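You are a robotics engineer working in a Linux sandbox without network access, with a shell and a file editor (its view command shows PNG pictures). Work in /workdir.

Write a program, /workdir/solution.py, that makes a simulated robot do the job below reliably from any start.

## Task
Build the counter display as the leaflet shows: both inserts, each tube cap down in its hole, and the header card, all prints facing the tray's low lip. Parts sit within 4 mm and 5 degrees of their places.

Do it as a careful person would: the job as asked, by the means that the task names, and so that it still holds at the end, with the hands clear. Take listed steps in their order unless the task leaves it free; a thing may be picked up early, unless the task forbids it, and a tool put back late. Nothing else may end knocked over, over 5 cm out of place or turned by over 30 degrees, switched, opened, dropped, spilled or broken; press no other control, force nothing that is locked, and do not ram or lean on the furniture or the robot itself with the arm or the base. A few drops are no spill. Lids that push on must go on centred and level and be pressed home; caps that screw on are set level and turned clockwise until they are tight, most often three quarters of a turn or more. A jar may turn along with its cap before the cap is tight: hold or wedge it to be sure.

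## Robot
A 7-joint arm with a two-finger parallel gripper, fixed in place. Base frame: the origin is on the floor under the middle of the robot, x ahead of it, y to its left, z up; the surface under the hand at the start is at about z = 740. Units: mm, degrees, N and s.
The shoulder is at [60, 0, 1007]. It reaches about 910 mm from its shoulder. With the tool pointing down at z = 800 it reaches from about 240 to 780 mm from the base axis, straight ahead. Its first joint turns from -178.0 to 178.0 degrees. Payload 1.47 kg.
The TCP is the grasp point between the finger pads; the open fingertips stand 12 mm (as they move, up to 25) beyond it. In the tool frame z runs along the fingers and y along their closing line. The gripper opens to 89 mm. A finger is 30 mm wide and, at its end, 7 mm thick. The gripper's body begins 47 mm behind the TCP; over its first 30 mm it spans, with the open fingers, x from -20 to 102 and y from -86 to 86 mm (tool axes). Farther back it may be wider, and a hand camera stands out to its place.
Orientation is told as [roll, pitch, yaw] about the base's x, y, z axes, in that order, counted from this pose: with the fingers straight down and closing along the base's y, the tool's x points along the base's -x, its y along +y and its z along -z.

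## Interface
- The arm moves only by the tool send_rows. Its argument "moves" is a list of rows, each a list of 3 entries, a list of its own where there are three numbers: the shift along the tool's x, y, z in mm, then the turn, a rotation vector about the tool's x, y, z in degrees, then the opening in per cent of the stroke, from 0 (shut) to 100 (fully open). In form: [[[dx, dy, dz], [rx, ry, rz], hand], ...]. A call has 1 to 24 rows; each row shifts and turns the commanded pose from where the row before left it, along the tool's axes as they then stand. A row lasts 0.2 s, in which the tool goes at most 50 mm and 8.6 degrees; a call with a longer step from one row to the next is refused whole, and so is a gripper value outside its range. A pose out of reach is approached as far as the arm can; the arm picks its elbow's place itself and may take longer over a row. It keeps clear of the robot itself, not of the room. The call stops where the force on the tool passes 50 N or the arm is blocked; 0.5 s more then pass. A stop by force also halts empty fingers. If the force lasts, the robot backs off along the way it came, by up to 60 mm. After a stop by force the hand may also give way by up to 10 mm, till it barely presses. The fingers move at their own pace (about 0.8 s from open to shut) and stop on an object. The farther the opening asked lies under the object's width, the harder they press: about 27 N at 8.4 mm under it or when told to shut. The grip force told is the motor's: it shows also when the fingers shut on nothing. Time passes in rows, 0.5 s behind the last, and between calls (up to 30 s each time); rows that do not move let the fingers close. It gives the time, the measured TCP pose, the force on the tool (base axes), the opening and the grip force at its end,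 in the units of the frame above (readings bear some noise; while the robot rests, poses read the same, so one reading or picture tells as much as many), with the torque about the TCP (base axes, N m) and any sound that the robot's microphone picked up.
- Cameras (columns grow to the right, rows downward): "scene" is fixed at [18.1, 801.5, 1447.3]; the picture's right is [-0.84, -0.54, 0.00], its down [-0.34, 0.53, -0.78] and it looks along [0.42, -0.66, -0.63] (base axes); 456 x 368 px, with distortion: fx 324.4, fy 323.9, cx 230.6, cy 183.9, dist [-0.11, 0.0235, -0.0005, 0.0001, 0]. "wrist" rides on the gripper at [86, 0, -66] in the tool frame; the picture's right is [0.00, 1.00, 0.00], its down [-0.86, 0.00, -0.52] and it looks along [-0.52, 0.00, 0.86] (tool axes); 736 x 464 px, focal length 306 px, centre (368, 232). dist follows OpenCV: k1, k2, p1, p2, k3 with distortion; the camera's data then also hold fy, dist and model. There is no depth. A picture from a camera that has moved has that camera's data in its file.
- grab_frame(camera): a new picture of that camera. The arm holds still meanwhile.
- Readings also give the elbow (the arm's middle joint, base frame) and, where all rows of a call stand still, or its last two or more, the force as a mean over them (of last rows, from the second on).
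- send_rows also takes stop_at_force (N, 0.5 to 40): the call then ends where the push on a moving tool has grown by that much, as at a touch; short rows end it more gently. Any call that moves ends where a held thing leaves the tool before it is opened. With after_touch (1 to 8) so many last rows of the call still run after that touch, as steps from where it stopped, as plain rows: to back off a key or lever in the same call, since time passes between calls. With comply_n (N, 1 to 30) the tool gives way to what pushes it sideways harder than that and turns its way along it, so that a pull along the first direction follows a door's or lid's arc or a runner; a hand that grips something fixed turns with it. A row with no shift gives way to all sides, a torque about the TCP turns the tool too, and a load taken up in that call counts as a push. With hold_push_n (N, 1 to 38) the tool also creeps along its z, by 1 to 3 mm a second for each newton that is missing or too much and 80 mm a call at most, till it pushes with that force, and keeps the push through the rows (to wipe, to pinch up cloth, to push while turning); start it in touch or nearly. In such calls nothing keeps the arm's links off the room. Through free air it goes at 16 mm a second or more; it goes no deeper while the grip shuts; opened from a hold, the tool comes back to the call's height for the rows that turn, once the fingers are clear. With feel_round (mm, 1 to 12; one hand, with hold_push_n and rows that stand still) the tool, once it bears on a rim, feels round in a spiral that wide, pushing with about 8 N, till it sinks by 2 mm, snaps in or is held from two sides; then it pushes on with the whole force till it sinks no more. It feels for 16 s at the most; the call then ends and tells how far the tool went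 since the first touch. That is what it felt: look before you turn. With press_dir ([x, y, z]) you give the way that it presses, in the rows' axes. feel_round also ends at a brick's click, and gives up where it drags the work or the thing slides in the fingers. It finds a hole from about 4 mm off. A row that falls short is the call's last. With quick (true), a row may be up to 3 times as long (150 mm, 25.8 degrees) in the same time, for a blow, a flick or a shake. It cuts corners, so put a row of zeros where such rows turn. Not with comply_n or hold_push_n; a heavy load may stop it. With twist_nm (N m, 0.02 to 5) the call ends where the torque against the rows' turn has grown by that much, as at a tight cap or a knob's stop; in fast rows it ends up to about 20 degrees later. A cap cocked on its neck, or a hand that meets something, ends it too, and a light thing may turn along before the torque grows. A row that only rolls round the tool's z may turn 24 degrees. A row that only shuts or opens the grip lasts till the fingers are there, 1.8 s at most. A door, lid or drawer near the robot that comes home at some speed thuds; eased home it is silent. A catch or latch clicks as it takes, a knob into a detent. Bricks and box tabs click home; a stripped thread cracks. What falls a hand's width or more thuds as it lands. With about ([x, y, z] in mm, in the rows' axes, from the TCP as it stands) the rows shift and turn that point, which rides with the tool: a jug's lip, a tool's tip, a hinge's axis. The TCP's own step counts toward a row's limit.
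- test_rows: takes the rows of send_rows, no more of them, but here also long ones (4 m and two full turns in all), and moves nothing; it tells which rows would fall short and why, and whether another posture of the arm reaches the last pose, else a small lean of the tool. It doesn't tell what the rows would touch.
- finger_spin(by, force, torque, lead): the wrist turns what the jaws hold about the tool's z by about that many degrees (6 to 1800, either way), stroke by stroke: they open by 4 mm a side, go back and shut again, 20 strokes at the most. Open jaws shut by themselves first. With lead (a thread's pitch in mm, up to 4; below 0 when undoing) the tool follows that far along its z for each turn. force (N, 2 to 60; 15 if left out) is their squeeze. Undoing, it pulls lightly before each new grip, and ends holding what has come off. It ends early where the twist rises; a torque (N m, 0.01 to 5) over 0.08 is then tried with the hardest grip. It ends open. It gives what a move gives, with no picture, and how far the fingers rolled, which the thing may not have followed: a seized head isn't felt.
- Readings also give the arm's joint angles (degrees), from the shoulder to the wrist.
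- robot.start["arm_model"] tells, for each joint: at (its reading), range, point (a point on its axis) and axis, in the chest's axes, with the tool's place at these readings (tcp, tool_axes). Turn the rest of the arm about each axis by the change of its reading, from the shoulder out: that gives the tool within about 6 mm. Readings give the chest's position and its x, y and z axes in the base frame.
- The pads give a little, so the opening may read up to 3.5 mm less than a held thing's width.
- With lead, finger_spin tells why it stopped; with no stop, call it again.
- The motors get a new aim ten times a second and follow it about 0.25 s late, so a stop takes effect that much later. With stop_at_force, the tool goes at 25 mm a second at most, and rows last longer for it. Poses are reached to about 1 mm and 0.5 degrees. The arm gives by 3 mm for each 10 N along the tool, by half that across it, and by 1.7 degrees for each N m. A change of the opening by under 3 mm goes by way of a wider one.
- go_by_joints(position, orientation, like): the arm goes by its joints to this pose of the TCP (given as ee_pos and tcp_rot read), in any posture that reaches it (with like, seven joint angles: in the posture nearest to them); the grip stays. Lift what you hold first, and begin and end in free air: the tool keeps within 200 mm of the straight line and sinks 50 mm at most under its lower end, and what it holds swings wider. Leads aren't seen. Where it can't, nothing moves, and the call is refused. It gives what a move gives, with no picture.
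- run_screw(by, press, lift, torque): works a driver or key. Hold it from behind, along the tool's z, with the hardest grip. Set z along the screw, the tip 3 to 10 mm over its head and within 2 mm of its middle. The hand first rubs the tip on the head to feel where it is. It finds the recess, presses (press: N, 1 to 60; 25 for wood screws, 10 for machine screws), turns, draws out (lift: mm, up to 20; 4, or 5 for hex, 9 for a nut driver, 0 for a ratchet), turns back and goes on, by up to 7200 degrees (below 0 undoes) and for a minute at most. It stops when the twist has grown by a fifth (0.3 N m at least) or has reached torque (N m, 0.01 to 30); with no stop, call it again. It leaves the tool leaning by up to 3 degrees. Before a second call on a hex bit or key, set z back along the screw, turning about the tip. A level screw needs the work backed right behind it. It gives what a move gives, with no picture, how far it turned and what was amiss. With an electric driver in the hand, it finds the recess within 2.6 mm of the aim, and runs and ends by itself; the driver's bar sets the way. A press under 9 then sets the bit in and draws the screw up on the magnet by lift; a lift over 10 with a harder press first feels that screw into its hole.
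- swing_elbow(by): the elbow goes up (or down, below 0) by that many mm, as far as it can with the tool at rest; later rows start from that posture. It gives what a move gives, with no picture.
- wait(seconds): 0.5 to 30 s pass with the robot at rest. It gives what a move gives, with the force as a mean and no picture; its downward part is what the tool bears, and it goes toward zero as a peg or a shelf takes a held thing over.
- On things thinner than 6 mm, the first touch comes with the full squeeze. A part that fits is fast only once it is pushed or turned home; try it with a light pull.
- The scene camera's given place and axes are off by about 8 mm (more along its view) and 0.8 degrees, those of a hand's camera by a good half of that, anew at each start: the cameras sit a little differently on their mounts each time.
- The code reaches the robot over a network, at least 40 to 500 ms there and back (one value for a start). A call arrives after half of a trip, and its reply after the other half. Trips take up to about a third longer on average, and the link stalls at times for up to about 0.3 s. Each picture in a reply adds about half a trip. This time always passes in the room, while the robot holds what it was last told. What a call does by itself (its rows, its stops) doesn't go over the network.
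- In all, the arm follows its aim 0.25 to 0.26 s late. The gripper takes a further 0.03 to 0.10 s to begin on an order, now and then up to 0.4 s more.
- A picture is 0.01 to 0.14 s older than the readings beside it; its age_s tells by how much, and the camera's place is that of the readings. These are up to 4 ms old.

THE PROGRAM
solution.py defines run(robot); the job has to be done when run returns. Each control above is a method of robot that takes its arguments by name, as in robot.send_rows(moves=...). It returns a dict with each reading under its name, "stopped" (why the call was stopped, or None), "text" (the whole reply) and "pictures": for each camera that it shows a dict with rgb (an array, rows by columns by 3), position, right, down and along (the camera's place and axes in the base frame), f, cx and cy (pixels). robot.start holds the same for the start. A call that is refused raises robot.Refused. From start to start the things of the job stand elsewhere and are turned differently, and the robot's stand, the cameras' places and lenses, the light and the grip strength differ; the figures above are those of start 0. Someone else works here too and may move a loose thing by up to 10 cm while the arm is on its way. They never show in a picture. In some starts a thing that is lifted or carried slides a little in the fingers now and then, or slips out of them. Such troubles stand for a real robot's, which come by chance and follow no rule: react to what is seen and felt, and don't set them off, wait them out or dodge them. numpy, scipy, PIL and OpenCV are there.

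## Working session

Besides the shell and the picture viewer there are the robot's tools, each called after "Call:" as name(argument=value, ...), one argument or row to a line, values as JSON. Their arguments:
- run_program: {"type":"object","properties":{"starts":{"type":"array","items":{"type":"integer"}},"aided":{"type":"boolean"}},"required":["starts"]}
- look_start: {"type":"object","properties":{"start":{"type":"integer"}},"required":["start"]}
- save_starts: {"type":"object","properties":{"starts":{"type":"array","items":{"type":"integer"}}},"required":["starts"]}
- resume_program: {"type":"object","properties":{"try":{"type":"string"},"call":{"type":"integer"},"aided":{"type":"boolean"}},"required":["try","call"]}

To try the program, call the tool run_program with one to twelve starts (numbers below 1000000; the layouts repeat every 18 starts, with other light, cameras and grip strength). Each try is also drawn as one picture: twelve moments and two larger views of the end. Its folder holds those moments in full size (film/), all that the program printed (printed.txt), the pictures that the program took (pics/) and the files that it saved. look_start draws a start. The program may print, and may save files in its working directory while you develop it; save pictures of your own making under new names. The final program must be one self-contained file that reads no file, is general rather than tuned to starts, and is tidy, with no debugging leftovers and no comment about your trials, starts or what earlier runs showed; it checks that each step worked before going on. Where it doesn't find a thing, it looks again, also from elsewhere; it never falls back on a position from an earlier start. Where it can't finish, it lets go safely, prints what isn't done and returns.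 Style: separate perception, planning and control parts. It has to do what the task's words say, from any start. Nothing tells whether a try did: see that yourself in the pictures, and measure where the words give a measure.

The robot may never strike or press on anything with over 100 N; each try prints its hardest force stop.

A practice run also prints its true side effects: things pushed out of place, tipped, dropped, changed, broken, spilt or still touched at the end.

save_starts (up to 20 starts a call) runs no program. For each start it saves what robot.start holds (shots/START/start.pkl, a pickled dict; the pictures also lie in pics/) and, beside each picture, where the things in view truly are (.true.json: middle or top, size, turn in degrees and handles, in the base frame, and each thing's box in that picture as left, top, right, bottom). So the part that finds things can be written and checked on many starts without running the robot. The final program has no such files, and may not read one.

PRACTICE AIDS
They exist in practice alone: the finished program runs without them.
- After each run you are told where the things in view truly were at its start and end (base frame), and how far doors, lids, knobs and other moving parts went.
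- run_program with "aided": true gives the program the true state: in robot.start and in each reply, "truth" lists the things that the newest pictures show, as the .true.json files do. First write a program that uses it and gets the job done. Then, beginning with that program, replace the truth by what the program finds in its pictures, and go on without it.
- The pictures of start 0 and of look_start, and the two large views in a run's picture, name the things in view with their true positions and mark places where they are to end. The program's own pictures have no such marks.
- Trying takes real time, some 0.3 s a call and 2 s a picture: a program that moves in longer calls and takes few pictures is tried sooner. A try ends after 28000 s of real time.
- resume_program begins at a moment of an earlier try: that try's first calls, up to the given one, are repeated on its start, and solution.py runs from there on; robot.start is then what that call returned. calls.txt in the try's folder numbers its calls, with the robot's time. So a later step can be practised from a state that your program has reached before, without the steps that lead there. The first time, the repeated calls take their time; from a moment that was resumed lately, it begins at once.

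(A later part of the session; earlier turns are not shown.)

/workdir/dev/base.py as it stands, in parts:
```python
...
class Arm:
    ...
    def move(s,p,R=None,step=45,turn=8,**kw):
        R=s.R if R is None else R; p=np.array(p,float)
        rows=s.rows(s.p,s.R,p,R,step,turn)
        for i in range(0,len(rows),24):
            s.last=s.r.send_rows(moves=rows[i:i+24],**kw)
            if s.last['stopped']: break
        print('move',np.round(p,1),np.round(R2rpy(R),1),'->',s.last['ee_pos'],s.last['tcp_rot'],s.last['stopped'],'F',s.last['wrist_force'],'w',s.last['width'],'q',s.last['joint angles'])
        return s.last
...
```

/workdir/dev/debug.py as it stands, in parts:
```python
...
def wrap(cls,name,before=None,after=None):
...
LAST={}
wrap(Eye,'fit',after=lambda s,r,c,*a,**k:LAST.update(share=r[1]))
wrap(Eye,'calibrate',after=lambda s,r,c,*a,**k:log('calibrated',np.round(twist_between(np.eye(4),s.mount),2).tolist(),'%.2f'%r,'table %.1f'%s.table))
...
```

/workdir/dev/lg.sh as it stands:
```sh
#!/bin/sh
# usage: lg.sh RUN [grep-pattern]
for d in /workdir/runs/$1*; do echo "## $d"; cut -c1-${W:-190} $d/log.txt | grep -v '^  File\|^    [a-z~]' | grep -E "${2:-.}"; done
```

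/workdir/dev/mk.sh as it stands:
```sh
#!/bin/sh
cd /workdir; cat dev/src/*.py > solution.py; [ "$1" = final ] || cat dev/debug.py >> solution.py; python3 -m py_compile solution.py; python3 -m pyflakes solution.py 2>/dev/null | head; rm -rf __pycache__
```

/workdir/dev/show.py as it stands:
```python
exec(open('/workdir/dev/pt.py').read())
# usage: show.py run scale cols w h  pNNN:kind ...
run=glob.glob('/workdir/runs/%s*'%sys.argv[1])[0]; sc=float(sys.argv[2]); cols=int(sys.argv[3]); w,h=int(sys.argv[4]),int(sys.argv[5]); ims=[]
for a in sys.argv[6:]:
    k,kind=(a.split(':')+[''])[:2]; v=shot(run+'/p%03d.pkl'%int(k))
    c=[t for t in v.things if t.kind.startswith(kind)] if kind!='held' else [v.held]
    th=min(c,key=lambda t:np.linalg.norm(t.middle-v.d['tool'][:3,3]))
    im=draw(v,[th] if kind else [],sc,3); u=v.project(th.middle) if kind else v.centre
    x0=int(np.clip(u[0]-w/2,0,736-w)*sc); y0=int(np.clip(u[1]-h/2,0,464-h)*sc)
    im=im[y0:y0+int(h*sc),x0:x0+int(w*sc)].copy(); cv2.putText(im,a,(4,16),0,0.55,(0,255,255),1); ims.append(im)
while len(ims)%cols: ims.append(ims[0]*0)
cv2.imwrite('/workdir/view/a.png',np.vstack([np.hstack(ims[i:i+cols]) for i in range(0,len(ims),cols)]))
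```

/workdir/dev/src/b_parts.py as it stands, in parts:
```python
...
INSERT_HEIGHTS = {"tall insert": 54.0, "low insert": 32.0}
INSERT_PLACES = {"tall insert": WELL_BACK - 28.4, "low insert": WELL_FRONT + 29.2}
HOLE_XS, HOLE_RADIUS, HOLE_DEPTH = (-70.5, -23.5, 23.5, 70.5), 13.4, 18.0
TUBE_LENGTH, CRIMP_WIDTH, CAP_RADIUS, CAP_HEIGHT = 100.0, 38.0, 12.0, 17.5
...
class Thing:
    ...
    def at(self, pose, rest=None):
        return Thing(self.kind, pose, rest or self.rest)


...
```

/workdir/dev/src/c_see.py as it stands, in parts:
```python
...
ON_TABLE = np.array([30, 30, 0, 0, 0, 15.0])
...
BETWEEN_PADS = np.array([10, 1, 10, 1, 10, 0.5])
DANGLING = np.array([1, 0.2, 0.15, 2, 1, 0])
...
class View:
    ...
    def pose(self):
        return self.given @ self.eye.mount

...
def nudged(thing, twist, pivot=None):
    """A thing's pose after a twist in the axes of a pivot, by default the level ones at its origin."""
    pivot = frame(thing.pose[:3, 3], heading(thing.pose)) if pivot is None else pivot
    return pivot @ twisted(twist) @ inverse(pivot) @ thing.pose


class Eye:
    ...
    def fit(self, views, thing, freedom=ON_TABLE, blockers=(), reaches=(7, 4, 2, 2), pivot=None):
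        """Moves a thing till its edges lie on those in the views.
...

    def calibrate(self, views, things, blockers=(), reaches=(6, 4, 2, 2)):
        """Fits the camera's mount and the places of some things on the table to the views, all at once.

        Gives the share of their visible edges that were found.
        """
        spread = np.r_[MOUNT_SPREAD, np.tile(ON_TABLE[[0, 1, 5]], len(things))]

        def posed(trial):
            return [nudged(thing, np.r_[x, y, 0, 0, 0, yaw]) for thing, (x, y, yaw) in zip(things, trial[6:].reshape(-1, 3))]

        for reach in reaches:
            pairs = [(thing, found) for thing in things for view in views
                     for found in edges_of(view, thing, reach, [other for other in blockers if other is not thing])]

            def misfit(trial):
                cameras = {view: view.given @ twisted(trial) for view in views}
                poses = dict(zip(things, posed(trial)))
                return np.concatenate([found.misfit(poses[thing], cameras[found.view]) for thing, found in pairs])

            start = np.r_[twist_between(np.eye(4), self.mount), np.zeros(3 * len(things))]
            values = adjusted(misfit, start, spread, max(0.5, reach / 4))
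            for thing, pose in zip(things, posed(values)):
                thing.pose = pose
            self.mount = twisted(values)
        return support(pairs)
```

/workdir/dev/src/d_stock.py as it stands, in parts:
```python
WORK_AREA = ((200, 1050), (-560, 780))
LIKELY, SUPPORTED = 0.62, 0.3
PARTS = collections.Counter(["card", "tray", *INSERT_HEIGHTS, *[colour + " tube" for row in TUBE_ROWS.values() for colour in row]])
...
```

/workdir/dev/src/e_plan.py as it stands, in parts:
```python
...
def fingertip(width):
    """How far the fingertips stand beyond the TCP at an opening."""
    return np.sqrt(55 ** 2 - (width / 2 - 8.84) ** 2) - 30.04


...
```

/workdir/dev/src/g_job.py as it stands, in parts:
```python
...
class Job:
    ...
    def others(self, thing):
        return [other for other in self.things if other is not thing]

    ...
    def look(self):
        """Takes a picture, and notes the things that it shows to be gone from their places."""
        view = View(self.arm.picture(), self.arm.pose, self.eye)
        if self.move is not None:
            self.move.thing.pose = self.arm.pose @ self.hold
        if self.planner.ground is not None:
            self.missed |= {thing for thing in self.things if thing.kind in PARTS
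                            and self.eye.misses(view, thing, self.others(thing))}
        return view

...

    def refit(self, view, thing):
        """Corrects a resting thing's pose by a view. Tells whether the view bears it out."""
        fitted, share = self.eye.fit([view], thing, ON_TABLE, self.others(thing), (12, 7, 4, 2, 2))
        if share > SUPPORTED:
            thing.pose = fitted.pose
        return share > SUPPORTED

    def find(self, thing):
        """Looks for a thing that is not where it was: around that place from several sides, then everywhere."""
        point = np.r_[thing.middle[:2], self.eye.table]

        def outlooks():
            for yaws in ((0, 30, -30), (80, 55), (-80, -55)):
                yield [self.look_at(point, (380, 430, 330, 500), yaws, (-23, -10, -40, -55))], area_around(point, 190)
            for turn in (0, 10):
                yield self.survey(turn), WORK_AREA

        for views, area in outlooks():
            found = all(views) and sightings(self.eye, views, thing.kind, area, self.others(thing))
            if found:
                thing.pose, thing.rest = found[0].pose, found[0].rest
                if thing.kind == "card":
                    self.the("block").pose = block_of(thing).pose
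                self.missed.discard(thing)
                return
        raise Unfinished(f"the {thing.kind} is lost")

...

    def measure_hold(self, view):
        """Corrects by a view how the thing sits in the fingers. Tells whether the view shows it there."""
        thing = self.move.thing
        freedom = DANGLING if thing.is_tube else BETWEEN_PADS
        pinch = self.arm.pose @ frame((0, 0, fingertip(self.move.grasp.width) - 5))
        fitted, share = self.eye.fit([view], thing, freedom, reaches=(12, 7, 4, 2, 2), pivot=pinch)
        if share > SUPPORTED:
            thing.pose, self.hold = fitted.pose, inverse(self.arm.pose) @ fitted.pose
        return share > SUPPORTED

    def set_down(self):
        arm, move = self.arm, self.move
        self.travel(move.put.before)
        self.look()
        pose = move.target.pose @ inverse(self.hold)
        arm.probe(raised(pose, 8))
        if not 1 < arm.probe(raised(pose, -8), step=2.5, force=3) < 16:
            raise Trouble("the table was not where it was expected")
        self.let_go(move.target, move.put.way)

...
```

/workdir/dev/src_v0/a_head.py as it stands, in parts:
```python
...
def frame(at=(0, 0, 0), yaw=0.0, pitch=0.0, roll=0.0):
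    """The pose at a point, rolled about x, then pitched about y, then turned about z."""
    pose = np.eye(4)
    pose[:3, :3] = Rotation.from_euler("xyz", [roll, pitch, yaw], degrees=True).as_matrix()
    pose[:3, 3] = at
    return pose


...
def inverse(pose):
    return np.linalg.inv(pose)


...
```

View /workdir/view/a.png

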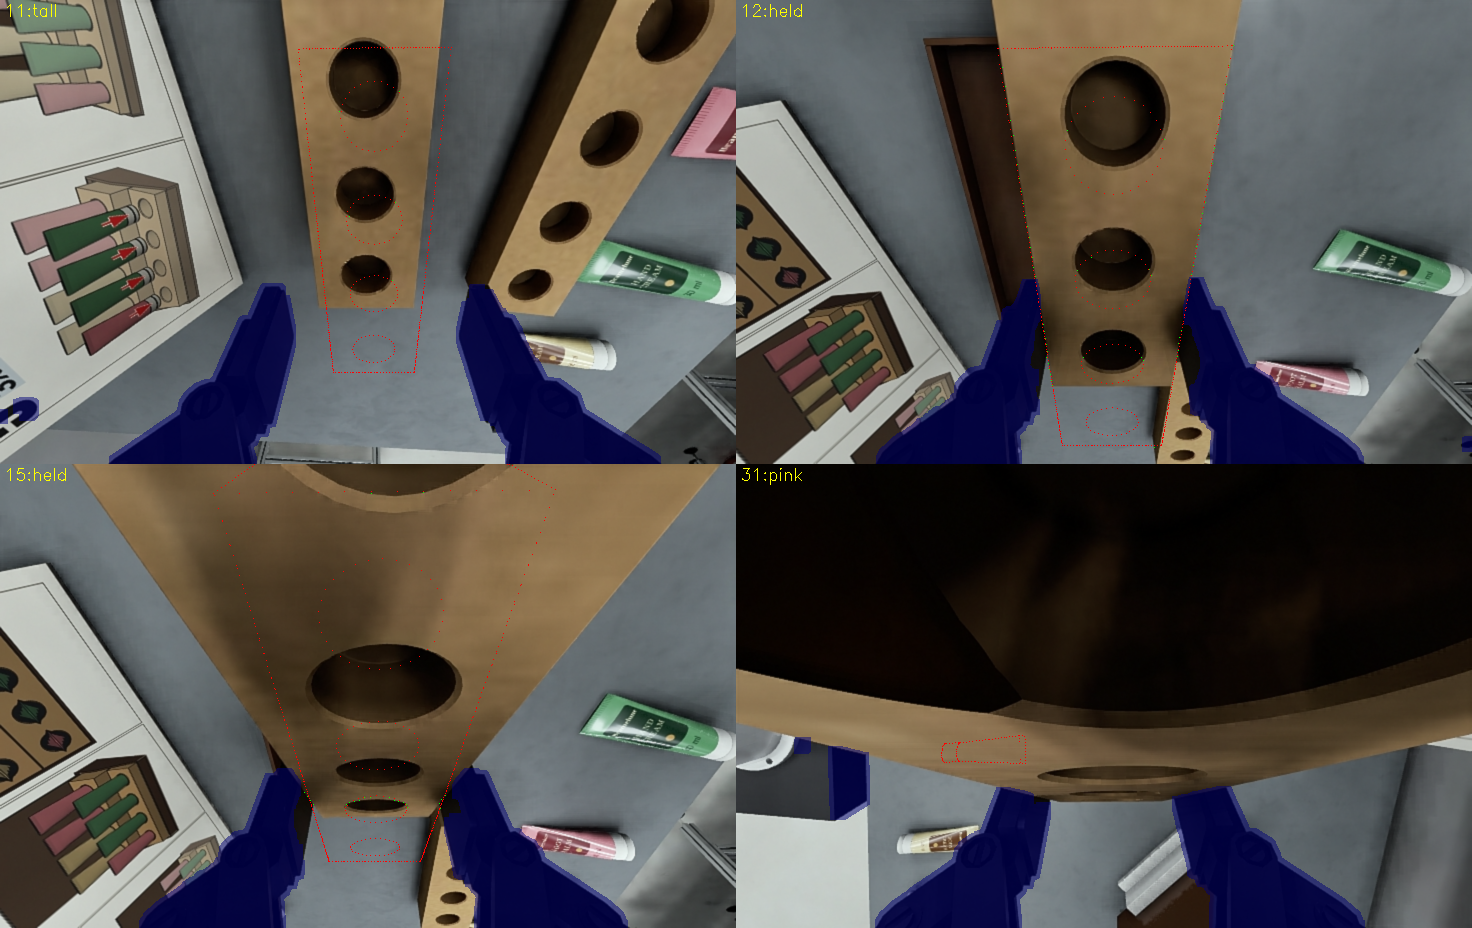

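```bash
cd /workdir && python3 - <<'EOF'
p='dev/src/c_see.py'; s=open(p).read()
s=s.replace('''    def calibrate(self, views''','''    def best_fit(self, view, thing, freedom, starts, blockers=(), pivot=None):
        """The best of the fits that begin at some twists away from a thing's pose."""
        return max((self.fit([view], thing.at(nudged(thing, np.array(start, float), pivot)), freedom, blockers,
                             (12, 7, 4, 2, 2), pivot) for start in starts), key=lambda fitted: fitted[1])

    def calibrate(self, views''')
open(p,'w').write(s)

p='dev/src/g_job.py'; s=open(p).read()
s=s.replace('''        if self.move is not None:
            self.move.thing.pose = self.arm.pose @ self.hold
        if self.planner.ground is not None:
''','''        if self.move is not None:
            self.move.thing.pose = self.arm.pose @ self.hold
        elif self.planner.ground is not None:
''')
a=s.index('    def refit('); b=s.index('    def find(')
s=s[:a]+'''    def refit(self, view, thing):
        """Corrects a resting thing's pose by a view. Tells whether the view bears it out."""
        starts = [(x, 0, 0, 0, 0, 0) for x in ((0, HOLE_PITCH, -HOLE_PITCH) if thing.kind in INSERT_HEIGHTS else (0,))]
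        fitted, share = self.eye.best_fit(view, thing, ON_TABLE, starts, self.others(thing))
        if share > SURE:
            thing.pose = fitted.pose
        return share > SURE

'''+s[b:]
a=s.index('    def measure_hold('); b=s.index('    def set_down(')
s=s[:a]+'''    def measure_hold(self, view):
        """Corrects by a view how the thing sits in the fingers. Tells whether the view shows it there."""
        thing = self.move.thing
        freedom = DANGLING if thing.is_tube else BETWEEN_PADS
        pinch = self.arm.pose @ frame((0, 0, fingertip(self.move.grasp.width) - 5))
        fitted, share = self.eye.best_fit(view, thing, freedom, [np.zeros(6)], pivot=pinch)
        if share < 0.72 and thing.kind in INSERT_HEIGHTS:
            starts = [(x, 0, 0, 0, tilt, 0) for x in range(-60, 61, 15) for tilt in range(-30, 31, 10)]
            fitted, share = self.eye.best_fit(view, thing, freedom, starts, pivot=pinch)
        if share > SUPPORTED:
            thing.pose, self.hold = fitted.pose, inverse(self.arm.pose) @ fitted.pose
        return share > SUPPORTED

'''+s[b:]
open(p,'w').write(s)
p='dev/src/d_stock.py'; s=open(p).read()
s=s.replace('LIKELY, SUPPORTED = 0.62, 0.3','LIKELY, SUPPORTED, SURE = 0.62, 0.3, 0.5')
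open(p,'w').write(s)
p='dev/src/b_parts.py'; s=open(p).read()
s=s.replace('HOLE_XS, HOLE_RADIUS, HOLE_DEPTH = (-70.5, -23.5, 23.5, 70.5), 13.4, 18.0','HOLE_PITCH, HOLE_RADIUS, HOLE_DEPTH = 47.0, 13.4, 18.0\nHOLE_XS = HOLE_PITCH * np.array([-1.5, -0.5, 0.5, 1.5])')
open(p,'w').write(s)
p='dev/debug.py'; s=open(p).read()
s=s.replace("wrap(Eye,'fit',after","wrap(Eye,'best_fit',after")
open(p,'w').write(s)
EOF
dev/mk.sh
```

```text
(no output)
```

Call:
run_program(
  starts=[0],
  aided=true,
)

```text
start 0: the program ran to its end; ended at 541 s after 370 calls; force stops 0; side effects: disp tall tube is still touched; picture: runs/016_start0/film.png
truly, at the start (base frame, mm): display tray middle [526.0, 145.0, 759.0], turned 89.0 degrees; tall display insert middle [532.0, 418.0, 767.0], turned 97.0 degrees; low display insert middle [425.0, 373.0, 756.0], turned -92.0 degrees; header card middle [622.0, -160.0, 848.0], turned -130.0 degrees; body cream travel tube middle [368.0, 531.0, 748.0], turned -82.0 degrees; body cream travel tube middle [312.0, -141.0, 748.0], turned -85.0 degrees; foot balm travel tube middle [309.0, 340.0, 748.0], turned -90.0 degrees; foot balm travel tube middle [406.0, -322.0, 748.0], turned -64.0 degrees; foot balm travel tube middle [370.0, -8.0, 748.0], turned -85.0 degrees; hand cream travel tube middle [321.0, 442.0, 748.0], turned -92.0 degrees; hand cream travel tube middle [323.0, -220.0, 748.0], turned -78.0 degrees; hand cream travel tube middle [288.0, 200.0, 748.0], turned -103.0 degrees; slotted block middle [624.0, -162.0, 757.0], turned -130.0 degrees
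truly, at the end (base frame, mm): display tray middle [523.0, 145.0, 759.0], turned 89.0 degrees; tall display insert middle [498.0, 146.0, 771.0], turned 89.0 degrees; low display insert middle [408.0, 397.0, 756.0], turned -100.0 degrees; header card middle [622.0, -160.0, 848.0], turned -130.0 degrees; body cream travel tube middle [498.0, 123.0, 830.0], turned 89.0 degrees; body cream travel tube middle [496.0, 77.0, 830.0], turned 89.0 degrees; foot balm travel tube middle [362.0, 324.0, 871.0], turned -120.0 degrees; foot balm travel tube middle [406.0, -322.0, 748.0], turned -64.0 degrees; foot balm travel tube middle [498.0, 171.0, 830.0], turned 89.0 degrees; hand cream travel tube middle [321.0, 442.0, 748.0], turned -92.0 degrees; hand cream travel tube middle [323.0, -220.0, 748.0], turned -78.0 degrees; hand cream travel tube middle [288.0, 200.0, 748.0], turned -103.0 degrees; display leaflet middle [749.0, 293.0, 873.0], turned -81.0 degrees
calls 370 pics 50 sim 541 real 280 cpu 27  File "solution.py", line 1363, in run
    self.fill(place)
    ~~~~~~~~~^^^^^^^
  File "solution.py", line 1693, in g
    r=f(self,*a,**k)
  File "solution.py", line 1523, in fill
    raise Unfinished(f"the {place.kind} could not be placed")
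<run_path>.Unfinished: the pink tube could not be placed
```

```bash
cd /workdir && W=170 dev/lg.sh 016 | head -120
```

```text
## /workdir/runs/016_start0
  22    27 calibrated [-2.31, -3.36, -10.45, -0.17, -0.29, 0.51] 0.70 table 740.0
  27    49    stop: stopped in row 7: the force on the [512.4, -75.2, 764.2] [0.6, -0.3, 0.2] [0.0, 0.06, 0.0] w 40.2
  45    74 calibrated [-2.4, -2.1, -11.47, -0.03, -0.29, 0.51] 0.83 table 740.4
  45    74 === FILL tall insert [ 0.  25.3  4. ]
  45    74 take tall insert upright [531.9 417.9 767.4] -> built [501.5 145.2 771.4] cost 0/0/15
  50    83   refit p011 tall insert True 0.96 moved [-0.2 -0.2 -0.1] err [-0.3 -0.3  0.4 -0.2] tilt 0
  55    89   took w 55.4
  59    94   hold p012 True 0.84 [ 0.3 -0.  -0.7  0.1  0.1  0.1] err [ 0.3 -0.3  0.4 -0.1] tilt 0 w 55.4
  59    94   refit p012 tray True 0.98 moved [-0.2 -0.2 -0. ] err [ 0.6 -0.6  0.4 -0.2] tilt 0
  68   104    stop: stopped in row 4: the force on the [502.7, 145.6, 807.4] [-0.7, 0.1, 0.4] [-0.07, 0.0, 0.0] w 55.4
  68   104   enter True at [-0.3 -1.3 -0.4] [-0.7, 0.1, 0.4] [-0.07, 0.0, 0.0]
  72   108   refit p013 tall insert True 0.92 moved [ 0.6 -0.3  0.2] err [-0.1 -0.4  0.4 -0.1] tilt 0
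  72   108 === FILL low insert [  0.  -31.2   4. ]
  72   108 take low insert upright [424.8 372.9 756.4] -> built [557.8 143.8 760.4] cost 0/0/9
  77   113   refit p014 low insert True 0.96 moved [ 0.1 -0.  -0. ] err [-0.1 -0.1  0.4  0.2] tilt 0
  82   119   took w 45.4
  86   125   hold p015 False 0.08 [0. 0. 0. 0. 0. 0.] err [ 107.2 -260.4   70.3    4.8] tilt 0 w 45.4
  86   125   refit p015 tray True 0.99 moved [-0.4 -0.1 -0. ] err [-0.8 -0.7  0.4 -0.3] tilt 0
  90   131   enter True at [ 0.2 -0.8 29.3] [0.4, 0.5, -0.5] [-0.03, 0.0, 0.02]
  94   134   refit p016 low insert False 0.01 moved [0. 0. 0.] err [ 106.4 -260.3    4.4    4.7] tilt 0
  94   134 === FILL cream tube [-70.5   0.   36. ]
  94   134 take cream tube lying [ 312.2 -141.5  748.4] -> upright [ 461.9 -125.2  790.4] cost 2/0/65
  99   142   refit p017 cream tube True 0.97 moved [ 1.1  0.3 -0.1] err [ 1.3 -0.4  0.4  0.1] tilt 98
 104   149   took w 30.4
 111   162    stop: stopped in row 5: the force on the [462.6, -146.9, 788.1] [0.3, -0.4, 0.9] [-0.01, -0.01, 0.0] w 30.4
 113   164 take cream tube upright [ 461.9 -125.2  790.4] -> built [500.6  74.1 830.4] cost 0/0/9
 118   173   refit p019 cream tube True 0.65 moved [1.  2.  2.8] err [-0.1  0.8  0.4  2.8] tilt 0
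 123   179   took w 6.1
 127   185   hold p020 True 0.37 [-1.3 -0.   0.  -0.   0.6 -0. ] err [ 0.1 -0.5 -0.2 -0.3] tilt 0 w 6.1
 127   185   refit p020 tall insert True 0.99 moved [-4.7  1.2 -0.2] err [ 0.3  0.8  0.4 -0.2] tilt 0
 134   194    stop: stopped in row 8: the force on the [496.4, 75.8, 888.4] [0.1, 0.1, 0.6] [-0.02, 0.0, 0.02] w 6.1
 134   194   enter True at [ 0.3  0.6 -0.6] [0.1, 0.1, 0.6] [-0.02, 0.0, 0.02]
 138   197   refit p021 tall insert True 0.99 moved [0.4 0.3 0.1] err [ 0.6  0.1  0.4 -0.2] tilt 0
 138   197 === FILL cream tube [-23.5   0.   36. ]
 138   197 take cream tube lying [367.5 531.2 748.4] -> upright [486.9 424.8 790.4] cost 2/0/57
 143   204   refit p022 cream tube True 0.91 moved [ 0.  -0.6  0. ] err [-0.5 -0.4  0.4 -0. ] tilt 98
 148   212   took w 30.3
 153   221    stop: stopped in row 5: the force on the [498.8, 405.7, 818.6] [0.6, -0.2, 0.2] [-0.01, -0.01, 0.0] w 30.3
 154   222    stop: stopped in row 3: the force on the [498.7, 404.8, 818.5] [0.3, -0.6, 1.7] [0.0, 0.0, 0.01] w 30.3
 154   222   TROUBLE the table was not where it was expected
 163   245    stop: stopped in row 7: the force on the [467.3, 436.1, 782.3] [0.0, 0.4, 1.1] [-0.02, 0.05, -0.03] w 30.0
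 165   248 take cream tube upright [486.9 424.8 790.4] -> built [497.1 122.6 830.4] cost 0/24/23
 170   257   MISSED p025 [('cream tube', array([487., 425., 790.]))]
 170   257   refit p025 cream tube False 0.09 moved [0. 0. 0.] err [-20.1  11.8  42.4   0. ] tilt 98
 170   257   TROUBLE the cream tube is not where it was
 171   260 FIND cream tube [486.9 424.8 790.4]
 176   269   found lying [506.8 413.  748.4] err [-0.2 -0.   0.4  0.4] tilt 98
 176   269 take cream tube lying [506.8 413.  748.4] -> upright [511.9 399.8 790.4] cost 12/0/51
 181   276   refit p027 cream tube True 0.86 moved [ 0.4  0.1 -0.1] err [ 0.1 -0.1  0.4  0.3] tilt 98
 186   284   took w 32.3
 193   298    stop: stopped in row 6: the force on the [525.0, 380.3, 797.4] [-0.7, 0.4, 0.3] [0.03, -0.03, -0.02] w 32.3
 195   300 take cream tube upright [511.9 399.8 790.4] -> built [497.1 122.6 830.4] cost 0/0/15
 200   309   refit p029 cream tube True 0.66 moved [-1.5  0.1  1.8] err [-2.6 -1.1  0.4  1.8] tilt 0
 205   316   took w 5.8
 209   321   hold p030 True 0.37 [ 1.5  0.5 -0.   0.3 -0.6 -0. ] err [ 0.1 -1.5  0.  -0.4] tilt 1 w 5.8
 209   321   refit p030 tall insert True 0.99 moved [-0.1  0.2  0.1] err [ 0.6  0.2  0.4 -0.1] tilt 0
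 216   330    stop: stopped in row 8: the force on the [498.0, 122.2, 888.7] [0.5, 0.0, 0.2] [-0.01, 0.0, 0.02] w 5.8
 216   330   enter True at [-0.2  1.  -0.3] [0.5, 0.0, 0.2] [-0.01, 0.0, 0.02]
 220   333   refit p031 tall insert True 0.97 moved [ 0.   0.1 -0.1] err [-0.4  0.4  0.4 -0.2] tilt 0
 220   333 === FILL pink tube [23.5  0.  36. ]
 220   333 take pink tube lying [369.6  -8.1 748.4] -> upright [386.9 -25.2 790.4] cost 2/0/60
 225   341   refit p032 pink tube True 0.91 moved [ 0.8 -0.2 -0.1] err [ 0.4 -0.3  0.4  0.1] tilt 98
 230   348   took w 30.6
 237   362    stop: stopped in row 5: the force on the [386.7, -47.6, 788.0] [-0.2, -0.1, 1.0] [0.02, 0.01, 0.01] w 30.6
 239   364 take pink tube upright [386.9 -25.2 790.4] -> built [498.1 169.9 830.4] cost 0/0/13
 244   373   refit p034 pink tube True 0.74 moved [-3.7  0.4  1.4] err [-2.8  0.2  0.4  1.4] tilt 0
 249   379   took w 6.1
 253   387   hold p035 True 0.37 [ 2.7 -0.4  0.  -0.3 -1.1 -0. ] err [ 0.1 -1.5 -0.1 -0.2] tilt 0 w 6.1
 253   387   refit p035 tall insert True 0.99 moved [-0.1 -0.2  0. ] err [-0.5  0.2  0.4 -0.1] tilt 0
 260   395    stop: stopped in row 8: the force on the [498.2, 169.8, 888.8] [0.2, -0.4, 0.3] [-0.01, -0.02, 0.0] w 6.1
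 260   395   enter True at [ 0.7  0.2 -0.2] [0.2, -0.4, 0.3] [-0.01, -0.02, 0.0]
 264   399   refit p036 tall insert True 1.00 moved [-0.   0.4 -0. ] err [-0.5  0.6  0.4 -0.1] tilt 0
 264   399 === FILL pink tube [70.5  0.  36. ]
 264   399 take pink tube lying [309.  340.5 748.4] -> upright [361.9 324.8 790.4] cost 12/0/74
 269   407   refit p037 pink tube True 0.56 moved [ 0.4 -0.1 -0.3] err [0.4 0.2 0.4 0.1] tilt 98
 274   414   took w 32.4
 279   423    stop: stopped in row 5: the force on the [338.5, 324.9, 828.9] [-0.1, 0.0, 1.8] [-0.01, -0.05, 0.02] w 32.4
 280   424    stop: stopped in row 2: the force on the [338.4, 324.7, 829.0] [-0.7, -0.1, 1.3] [0.03, -0.03, 0.01] w 32.4
 280   424   TROUBLE the table was not where it was expected
 287   435    stop: stopped in row 5: the force on the [342.9, 335.5, 829.2] [-0.3, -0.3, 0.8] [0.02, -0.01, 0.01] w 32.4
 288   436    stop: stopped in row 2: the force on the [342.6, 336.0, 829.1] [-1.0, 0.2, 2.1] [-0.03, -0.04, -0.03] w 32.4
 288   436   TROUBLE the table was not where it was expected
 295   446    stop: stopped in row 5: the force on the [341.2, 337.0, 828.7] [-0.5, 0.1, 1.0] [0.01, 0.01, -0.02] w 32.4
 296   447    stop: stopped in row 2: the force on the [341.3, 337.1, 828.7] [-0.7, -0.6, 1.2] [-0.02, 0.0, 0.02] w 32.4
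 296   447   TROUBLE the table was not where it was expected
 303   456    stop: stopped in row 5: the force on the [342.0, 336.1, 828.8] [0.1, -0.7, 2.7] [0.0, -0.04, -0.03] w 32.4
 304   457    stop: stopped in row 2: the force on the [341.8, 336.1, 828.8] [0.1, -0.3, 2.0] [0.01, -0.06, 0.01] w 32.4
 304   457   TROUBLE the table was not where it was expected
 311   466    stop: stopped in row 5: the force on the [342.0, 336.9, 828.7] [0.2, -0.5, 1.4] [-0.02, -0.03, -0.02] w 32.4
 312   467    stop: stopped in row 2: the force on the [341.8, 337.0, 828.7] [-0.6, -0.4, 1.4] [-0.03, -0.06, -0.02] w 32.4
 312   467   TROUBLE the table was not where it was expected
 319   476    stop: stopped in row 5: the force on the [343.2, 335.7, 829.0] [0.6, 0.0, 1.3] [0.03, -0.02, -0.03] w 32.4
 320   477    stop: stopped in row 2: the force on the [342.9, 336.1, 828.9] [0.6, -0.3, 2.1] [-0.03, -0.03, 0.03] w 32.4
 320   477   TROUBLE the table was not where it was expected
 327   486    stop: stopped in row 5: the force on the [341.8, 336.6, 828.9] [0.2, -0.3, 0.5] [-0.01, -0.04, 0.0] w 32.4
 328   486    stop: stopped in row 2: the force on the [341.6, 336.7, 828.9] [-0.5, 0.2, 1.9] [-0.02, -0.04, -0.01] w 32.4
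 328   486   TROUBLE the table was not where it was expected
 335   496    stop: stopped in row 5: the force on the [341.6, 336.8, 829.0] [-0.5, 0.4, 1.5] [-0.03, -0.02, 0.0] w 32.4
 336   497    stop: stopped in row 2: the force on the [341.4, 336.9, 829.0] [0.0, 0.0, 1.7] [0.02, -0.06, 0.0] w 32.4
 336   497   TROUBLE the table was not where it was expected
 343   506    stop: stopped in row 5: the force on the [342.0, 336.1, 828.8] [-0.5, 0.6, 0.7] [-0.01, -0.03, -0.07] w 32.4
 344   507    stop: stopped in row 2: the force on the [341.5, 336.5, 828.6] [-0.4, 0.9, 0.5] [-0.01, -0.03, -0.02] w 32.4
 344   507   TROUBLE the table was not where it was expected
 351   516    stop: stopped in row 5: the force on the [341.8, 336.5, 828.9] [-0.1, -0.4, 1.5] [-0.01, 0.01, -0.02] w 32.4
 352   517    stop: stopped in row 2: the force on the [341.5, 336.5, 828.9] [-0.1, -0.3, 1.1] [-0.03, -0.03, -0.04] w 32.4
 352   517   TROUBLE the table was not where it was expected
 359   526    stop: stopped in row 5: the force on the [341.4, 336.6, 828.9] [0.8, 0.8, 1.0] [0.0, -0.08, -0.02] w 32.4
 360   527    stop: stopped in row 2: the force on the [341.2, 336.6, 828.9] [0.1, -0.4, 1.3] [-0.01, -0.04, 0.02] w 32.4
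 360   527   TROUBLE the table was not where it was expected
 367   536    stop: stopped in row 5: the force on the [342.0, 336.6, 828.6] [0.1, 1.0, 1.9] [-0.02, -0.06, 0.02] w 32.4
 368   537    stop: stopped in row 2: the force on the [342.0, 336.6, 828.6] [-1.4, -0.2, 0.5] [0.01, -0.04, 0.01] w 32.4
 368   537   TROUBLE the table was not where it was expected
Traceback (most recent call last):
<run_path>.Unfinished: the pink tube could not be placed
```

```bash
cd /workdir && sed -n 76,88p runs/016_start0/calls.txt | cut -c1-260; ls runs/016_start0/film; python3 dev/show.py 016 1 2 736 464 14:low 18:
```

```text
76 113.1 s wait
77 113.2 s grab_frame
78 114.2 s go_by_joints
79 116.1 s send_rows
80 116.9 s go_by_joints
81 118.1 s send_rows
82 119.3 s send_rows
83 122.6 s send_rows
84 123.6 s go_by_joints
85 124.8 s wait
86 124.8 s grab_frame
87 127.1 s go_by_joints
88 129.3 s send_rows
00_0s.png
01_23s.png
02_59s.png
03_84s.png
04_106s.png
05_134s.png
06_183s.png
07_232s.png
08_289s.png
09_360s.png
10_444s.png
11_541s.png
```

View /workdir/runs/016_start0/film.png

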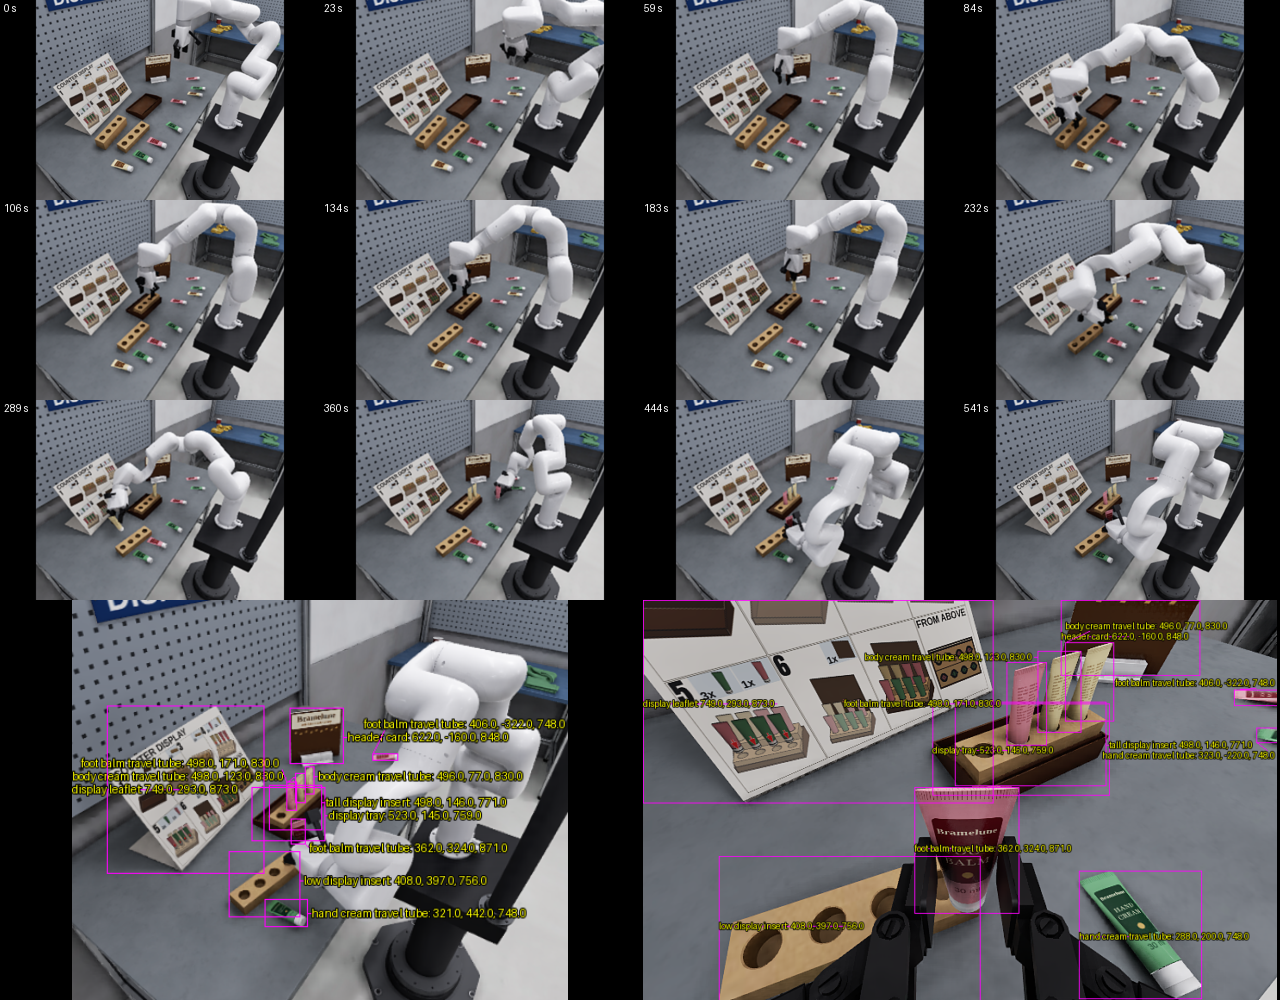

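```bash
cd /workdir && cat > solution.py <<'EOF'
def run(robot):
    def show(r):
        print(r['time_s'], r['ee_pos'], r['width'], r['grip_force'], r['wrist_force'], r['stopped'], [ (t['centre'],t['yaw'],t['tilt']) for t in (r.get('truth') or []) if 'low' in t['name']])
    show(robot.start)
    show(robot.grab_frame(camera='wrist')|{k:robot.start[k] for k in ('time_s','ee_pos','width','grip_force','wrist_force')})
    r=robot.send_rows(moves=[[[0,0,0],[0,0,0],45/.89]]); show(r); print(r['text'])
    for i in range(3):
        r=robot.send_rows(moves=[[[0,0,-15],[0,0,0],45/.89]]); show(r)
        show(r|robot.grab_frame(camera='wrist'))
EOF
```

```text
(no output)
```

Call:
resume_program(
  try="016_start0",
  call=80,
  aided=true,
)

```text
start 0: the program ran to its end; ended at 119 s after 8 calls; force stops 0; side effects: none; picture: runs/017_start0/film.png
truly, at the start (base frame, mm): display tray middle [526.0, 145.0, 759.0], turned 89.0 degrees; tall display insert middle [532.0, 418.0, 767.0], turned 97.0 degrees; low display insert middle [425.0, 373.0, 756.0], turned -92.0 degrees; header card middle [622.0, -160.0, 848.0], turned -130.0 degrees; body cream travel tube middle [368.0, 531.0, 748.0], turned -82.0 degrees; body cream travel tube middle [312.0, -141.0, 748.0], turned -85.0 degrees; foot balm travel tube middle [309.0, 340.0, 748.0], turned -90.0 degrees; foot balm travel tube middle [406.0, -322.0, 748.0], turned -64.0 degrees; foot balm travel tube middle [370.0, -8.0, 748.0], turned -85.0 degrees; hand cream travel tube middle [321.0, 442.0, 748.0], turned -92.0 degrees; hand cream travel tube middle [323.0, -220.0, 748.0], turned -78.0 degrees; hand cream travel tube middle [288.0, 200.0, 748.0], turned -103.0 degrees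; slotted block middle [624.0, -162.0, 757.0], turned -130.0 degrees
truly, at the end (base frame, mm): display tray middle [526.0, 144.0, 759.0], turned 89.0 degrees; tall display insert middle [502.0, 146.0, 771.0], turned 89.0 degrees; low display insert middle [450.0, 403.0, 756.0], turned -97.0 degrees; header card middle [622.0, -160.0, 848.0], turned -130.0 degrees; body cream travel tube middle [368.0, 531.0, 748.0], turned -82.0 degrees; body cream travel tube middle [312.0, -141.0, 748.0], turned -85.0 degrees; foot balm travel tube middle [309.0, 340.0, 748.0], turned -90.0 degrees; foot balm travel tube middle [406.0, -322.0, 748.0], turned -64.0 degrees; foot balm travel tube middle [370.0, -8.0, 748.0], turned -85.0 degrees; hand cream travel tube middle [321.0, 442.0, 748.0], turned -92.0 degrees; hand cream travel tube middle [323.0, -220.0, 748.0], turned -78.0 degrees; hand cream travel tube middle [288.0, 200.0, 748.0], turned -103.0 degrees; display leaflet middle [749.0, 293.0, 873.0], turned -81.0 degrees
114.2 [426.6, 373.0, 789.2] 72.5 1.7 [1.0, -1.3, 6.0] None [([472.0, 404.0, 756.0], -95.0, 0)]
114.2 [426.6, 373.0, 789.2] 72.5 1.7 [1.0, -1.3, 6.0] None [([472.0, 404.0, 756.0], -95.0, 0)]
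115.7 [427.2, 374.5, 790.9] 47.0 1.8 [1.4, 1.8, 7.1] None [([452.0, 406.0, 756.0], -97.0, 0)]
time_s: 115.7
ee_pos: [427.2, 374.5, 790.9]
tcp_rot: [-0.5, -0.3, 88.1]
wrist_force: [1.4, 1.8, 7.1]
mean force: [1.24, 0.27, 6.88]
torque: [-0.05, -0.12, 0.03]
width: 47.0
grip_force: 1.8
joint angles: [45.7, 24.4, -0.1, 116.2, -0.2, 38.9, 137.7]
elbow: [177.1, 120.1, 1252.6]
joints allow a turn about the tool's z of: [80.0, -350.0]
chest position: [0.1, 0.0, 1006.9]
chest axes: [[1.0, 0.0, 0.0], [0.0, 1.0, 0.0001], [0.0, -0.0001, 1.0]]
116.5 [425.0, 372.2, 800.2] 45.4 0.0 [-0.4, -0.5, -0.1] None [([450.0, 403.0, 756.0], -97.0, 0)]
116.5 [425.0, 372.2, 800.2] 45.4 0.0 [-0.4, -0.5, -0.1] None [([450.0, 403.0, 756.0], -97.0, 0)]
117.4 [425.0, 373.9, 815.3] 45.4 0.0 [-0.9, 0.4, 0.1] None [([450.0, 403.0, 756.0], -97.0, 0)]
117.4 [425.0, 373.9, 815.3] 45.4 0.0 [-0.9, 0.4, 0.1] None [([450.0, 403.0, 756.0], -97.0, 0)]
118.4 [425.2, 372.7, 831.1] 45.4 0.0 [-0.1, -0.6, -0.3] None [([450.0, 403.0, 756.0], -97.0, 0)]
118.4 [425.2, 372.7, 831.1] 45.4 0.0 [-0.1, -0.6, -0.3] None [([450.0, 403.0, 756.0], -97.0, 0)]
```

```bash
cd /workdir && python3 dev/show.py 016 2.6 4 140 190 19:cream 34:pink 20:held 35:held 18:held 33:held 36:pink 29:cream
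```

```text
(no output)
```

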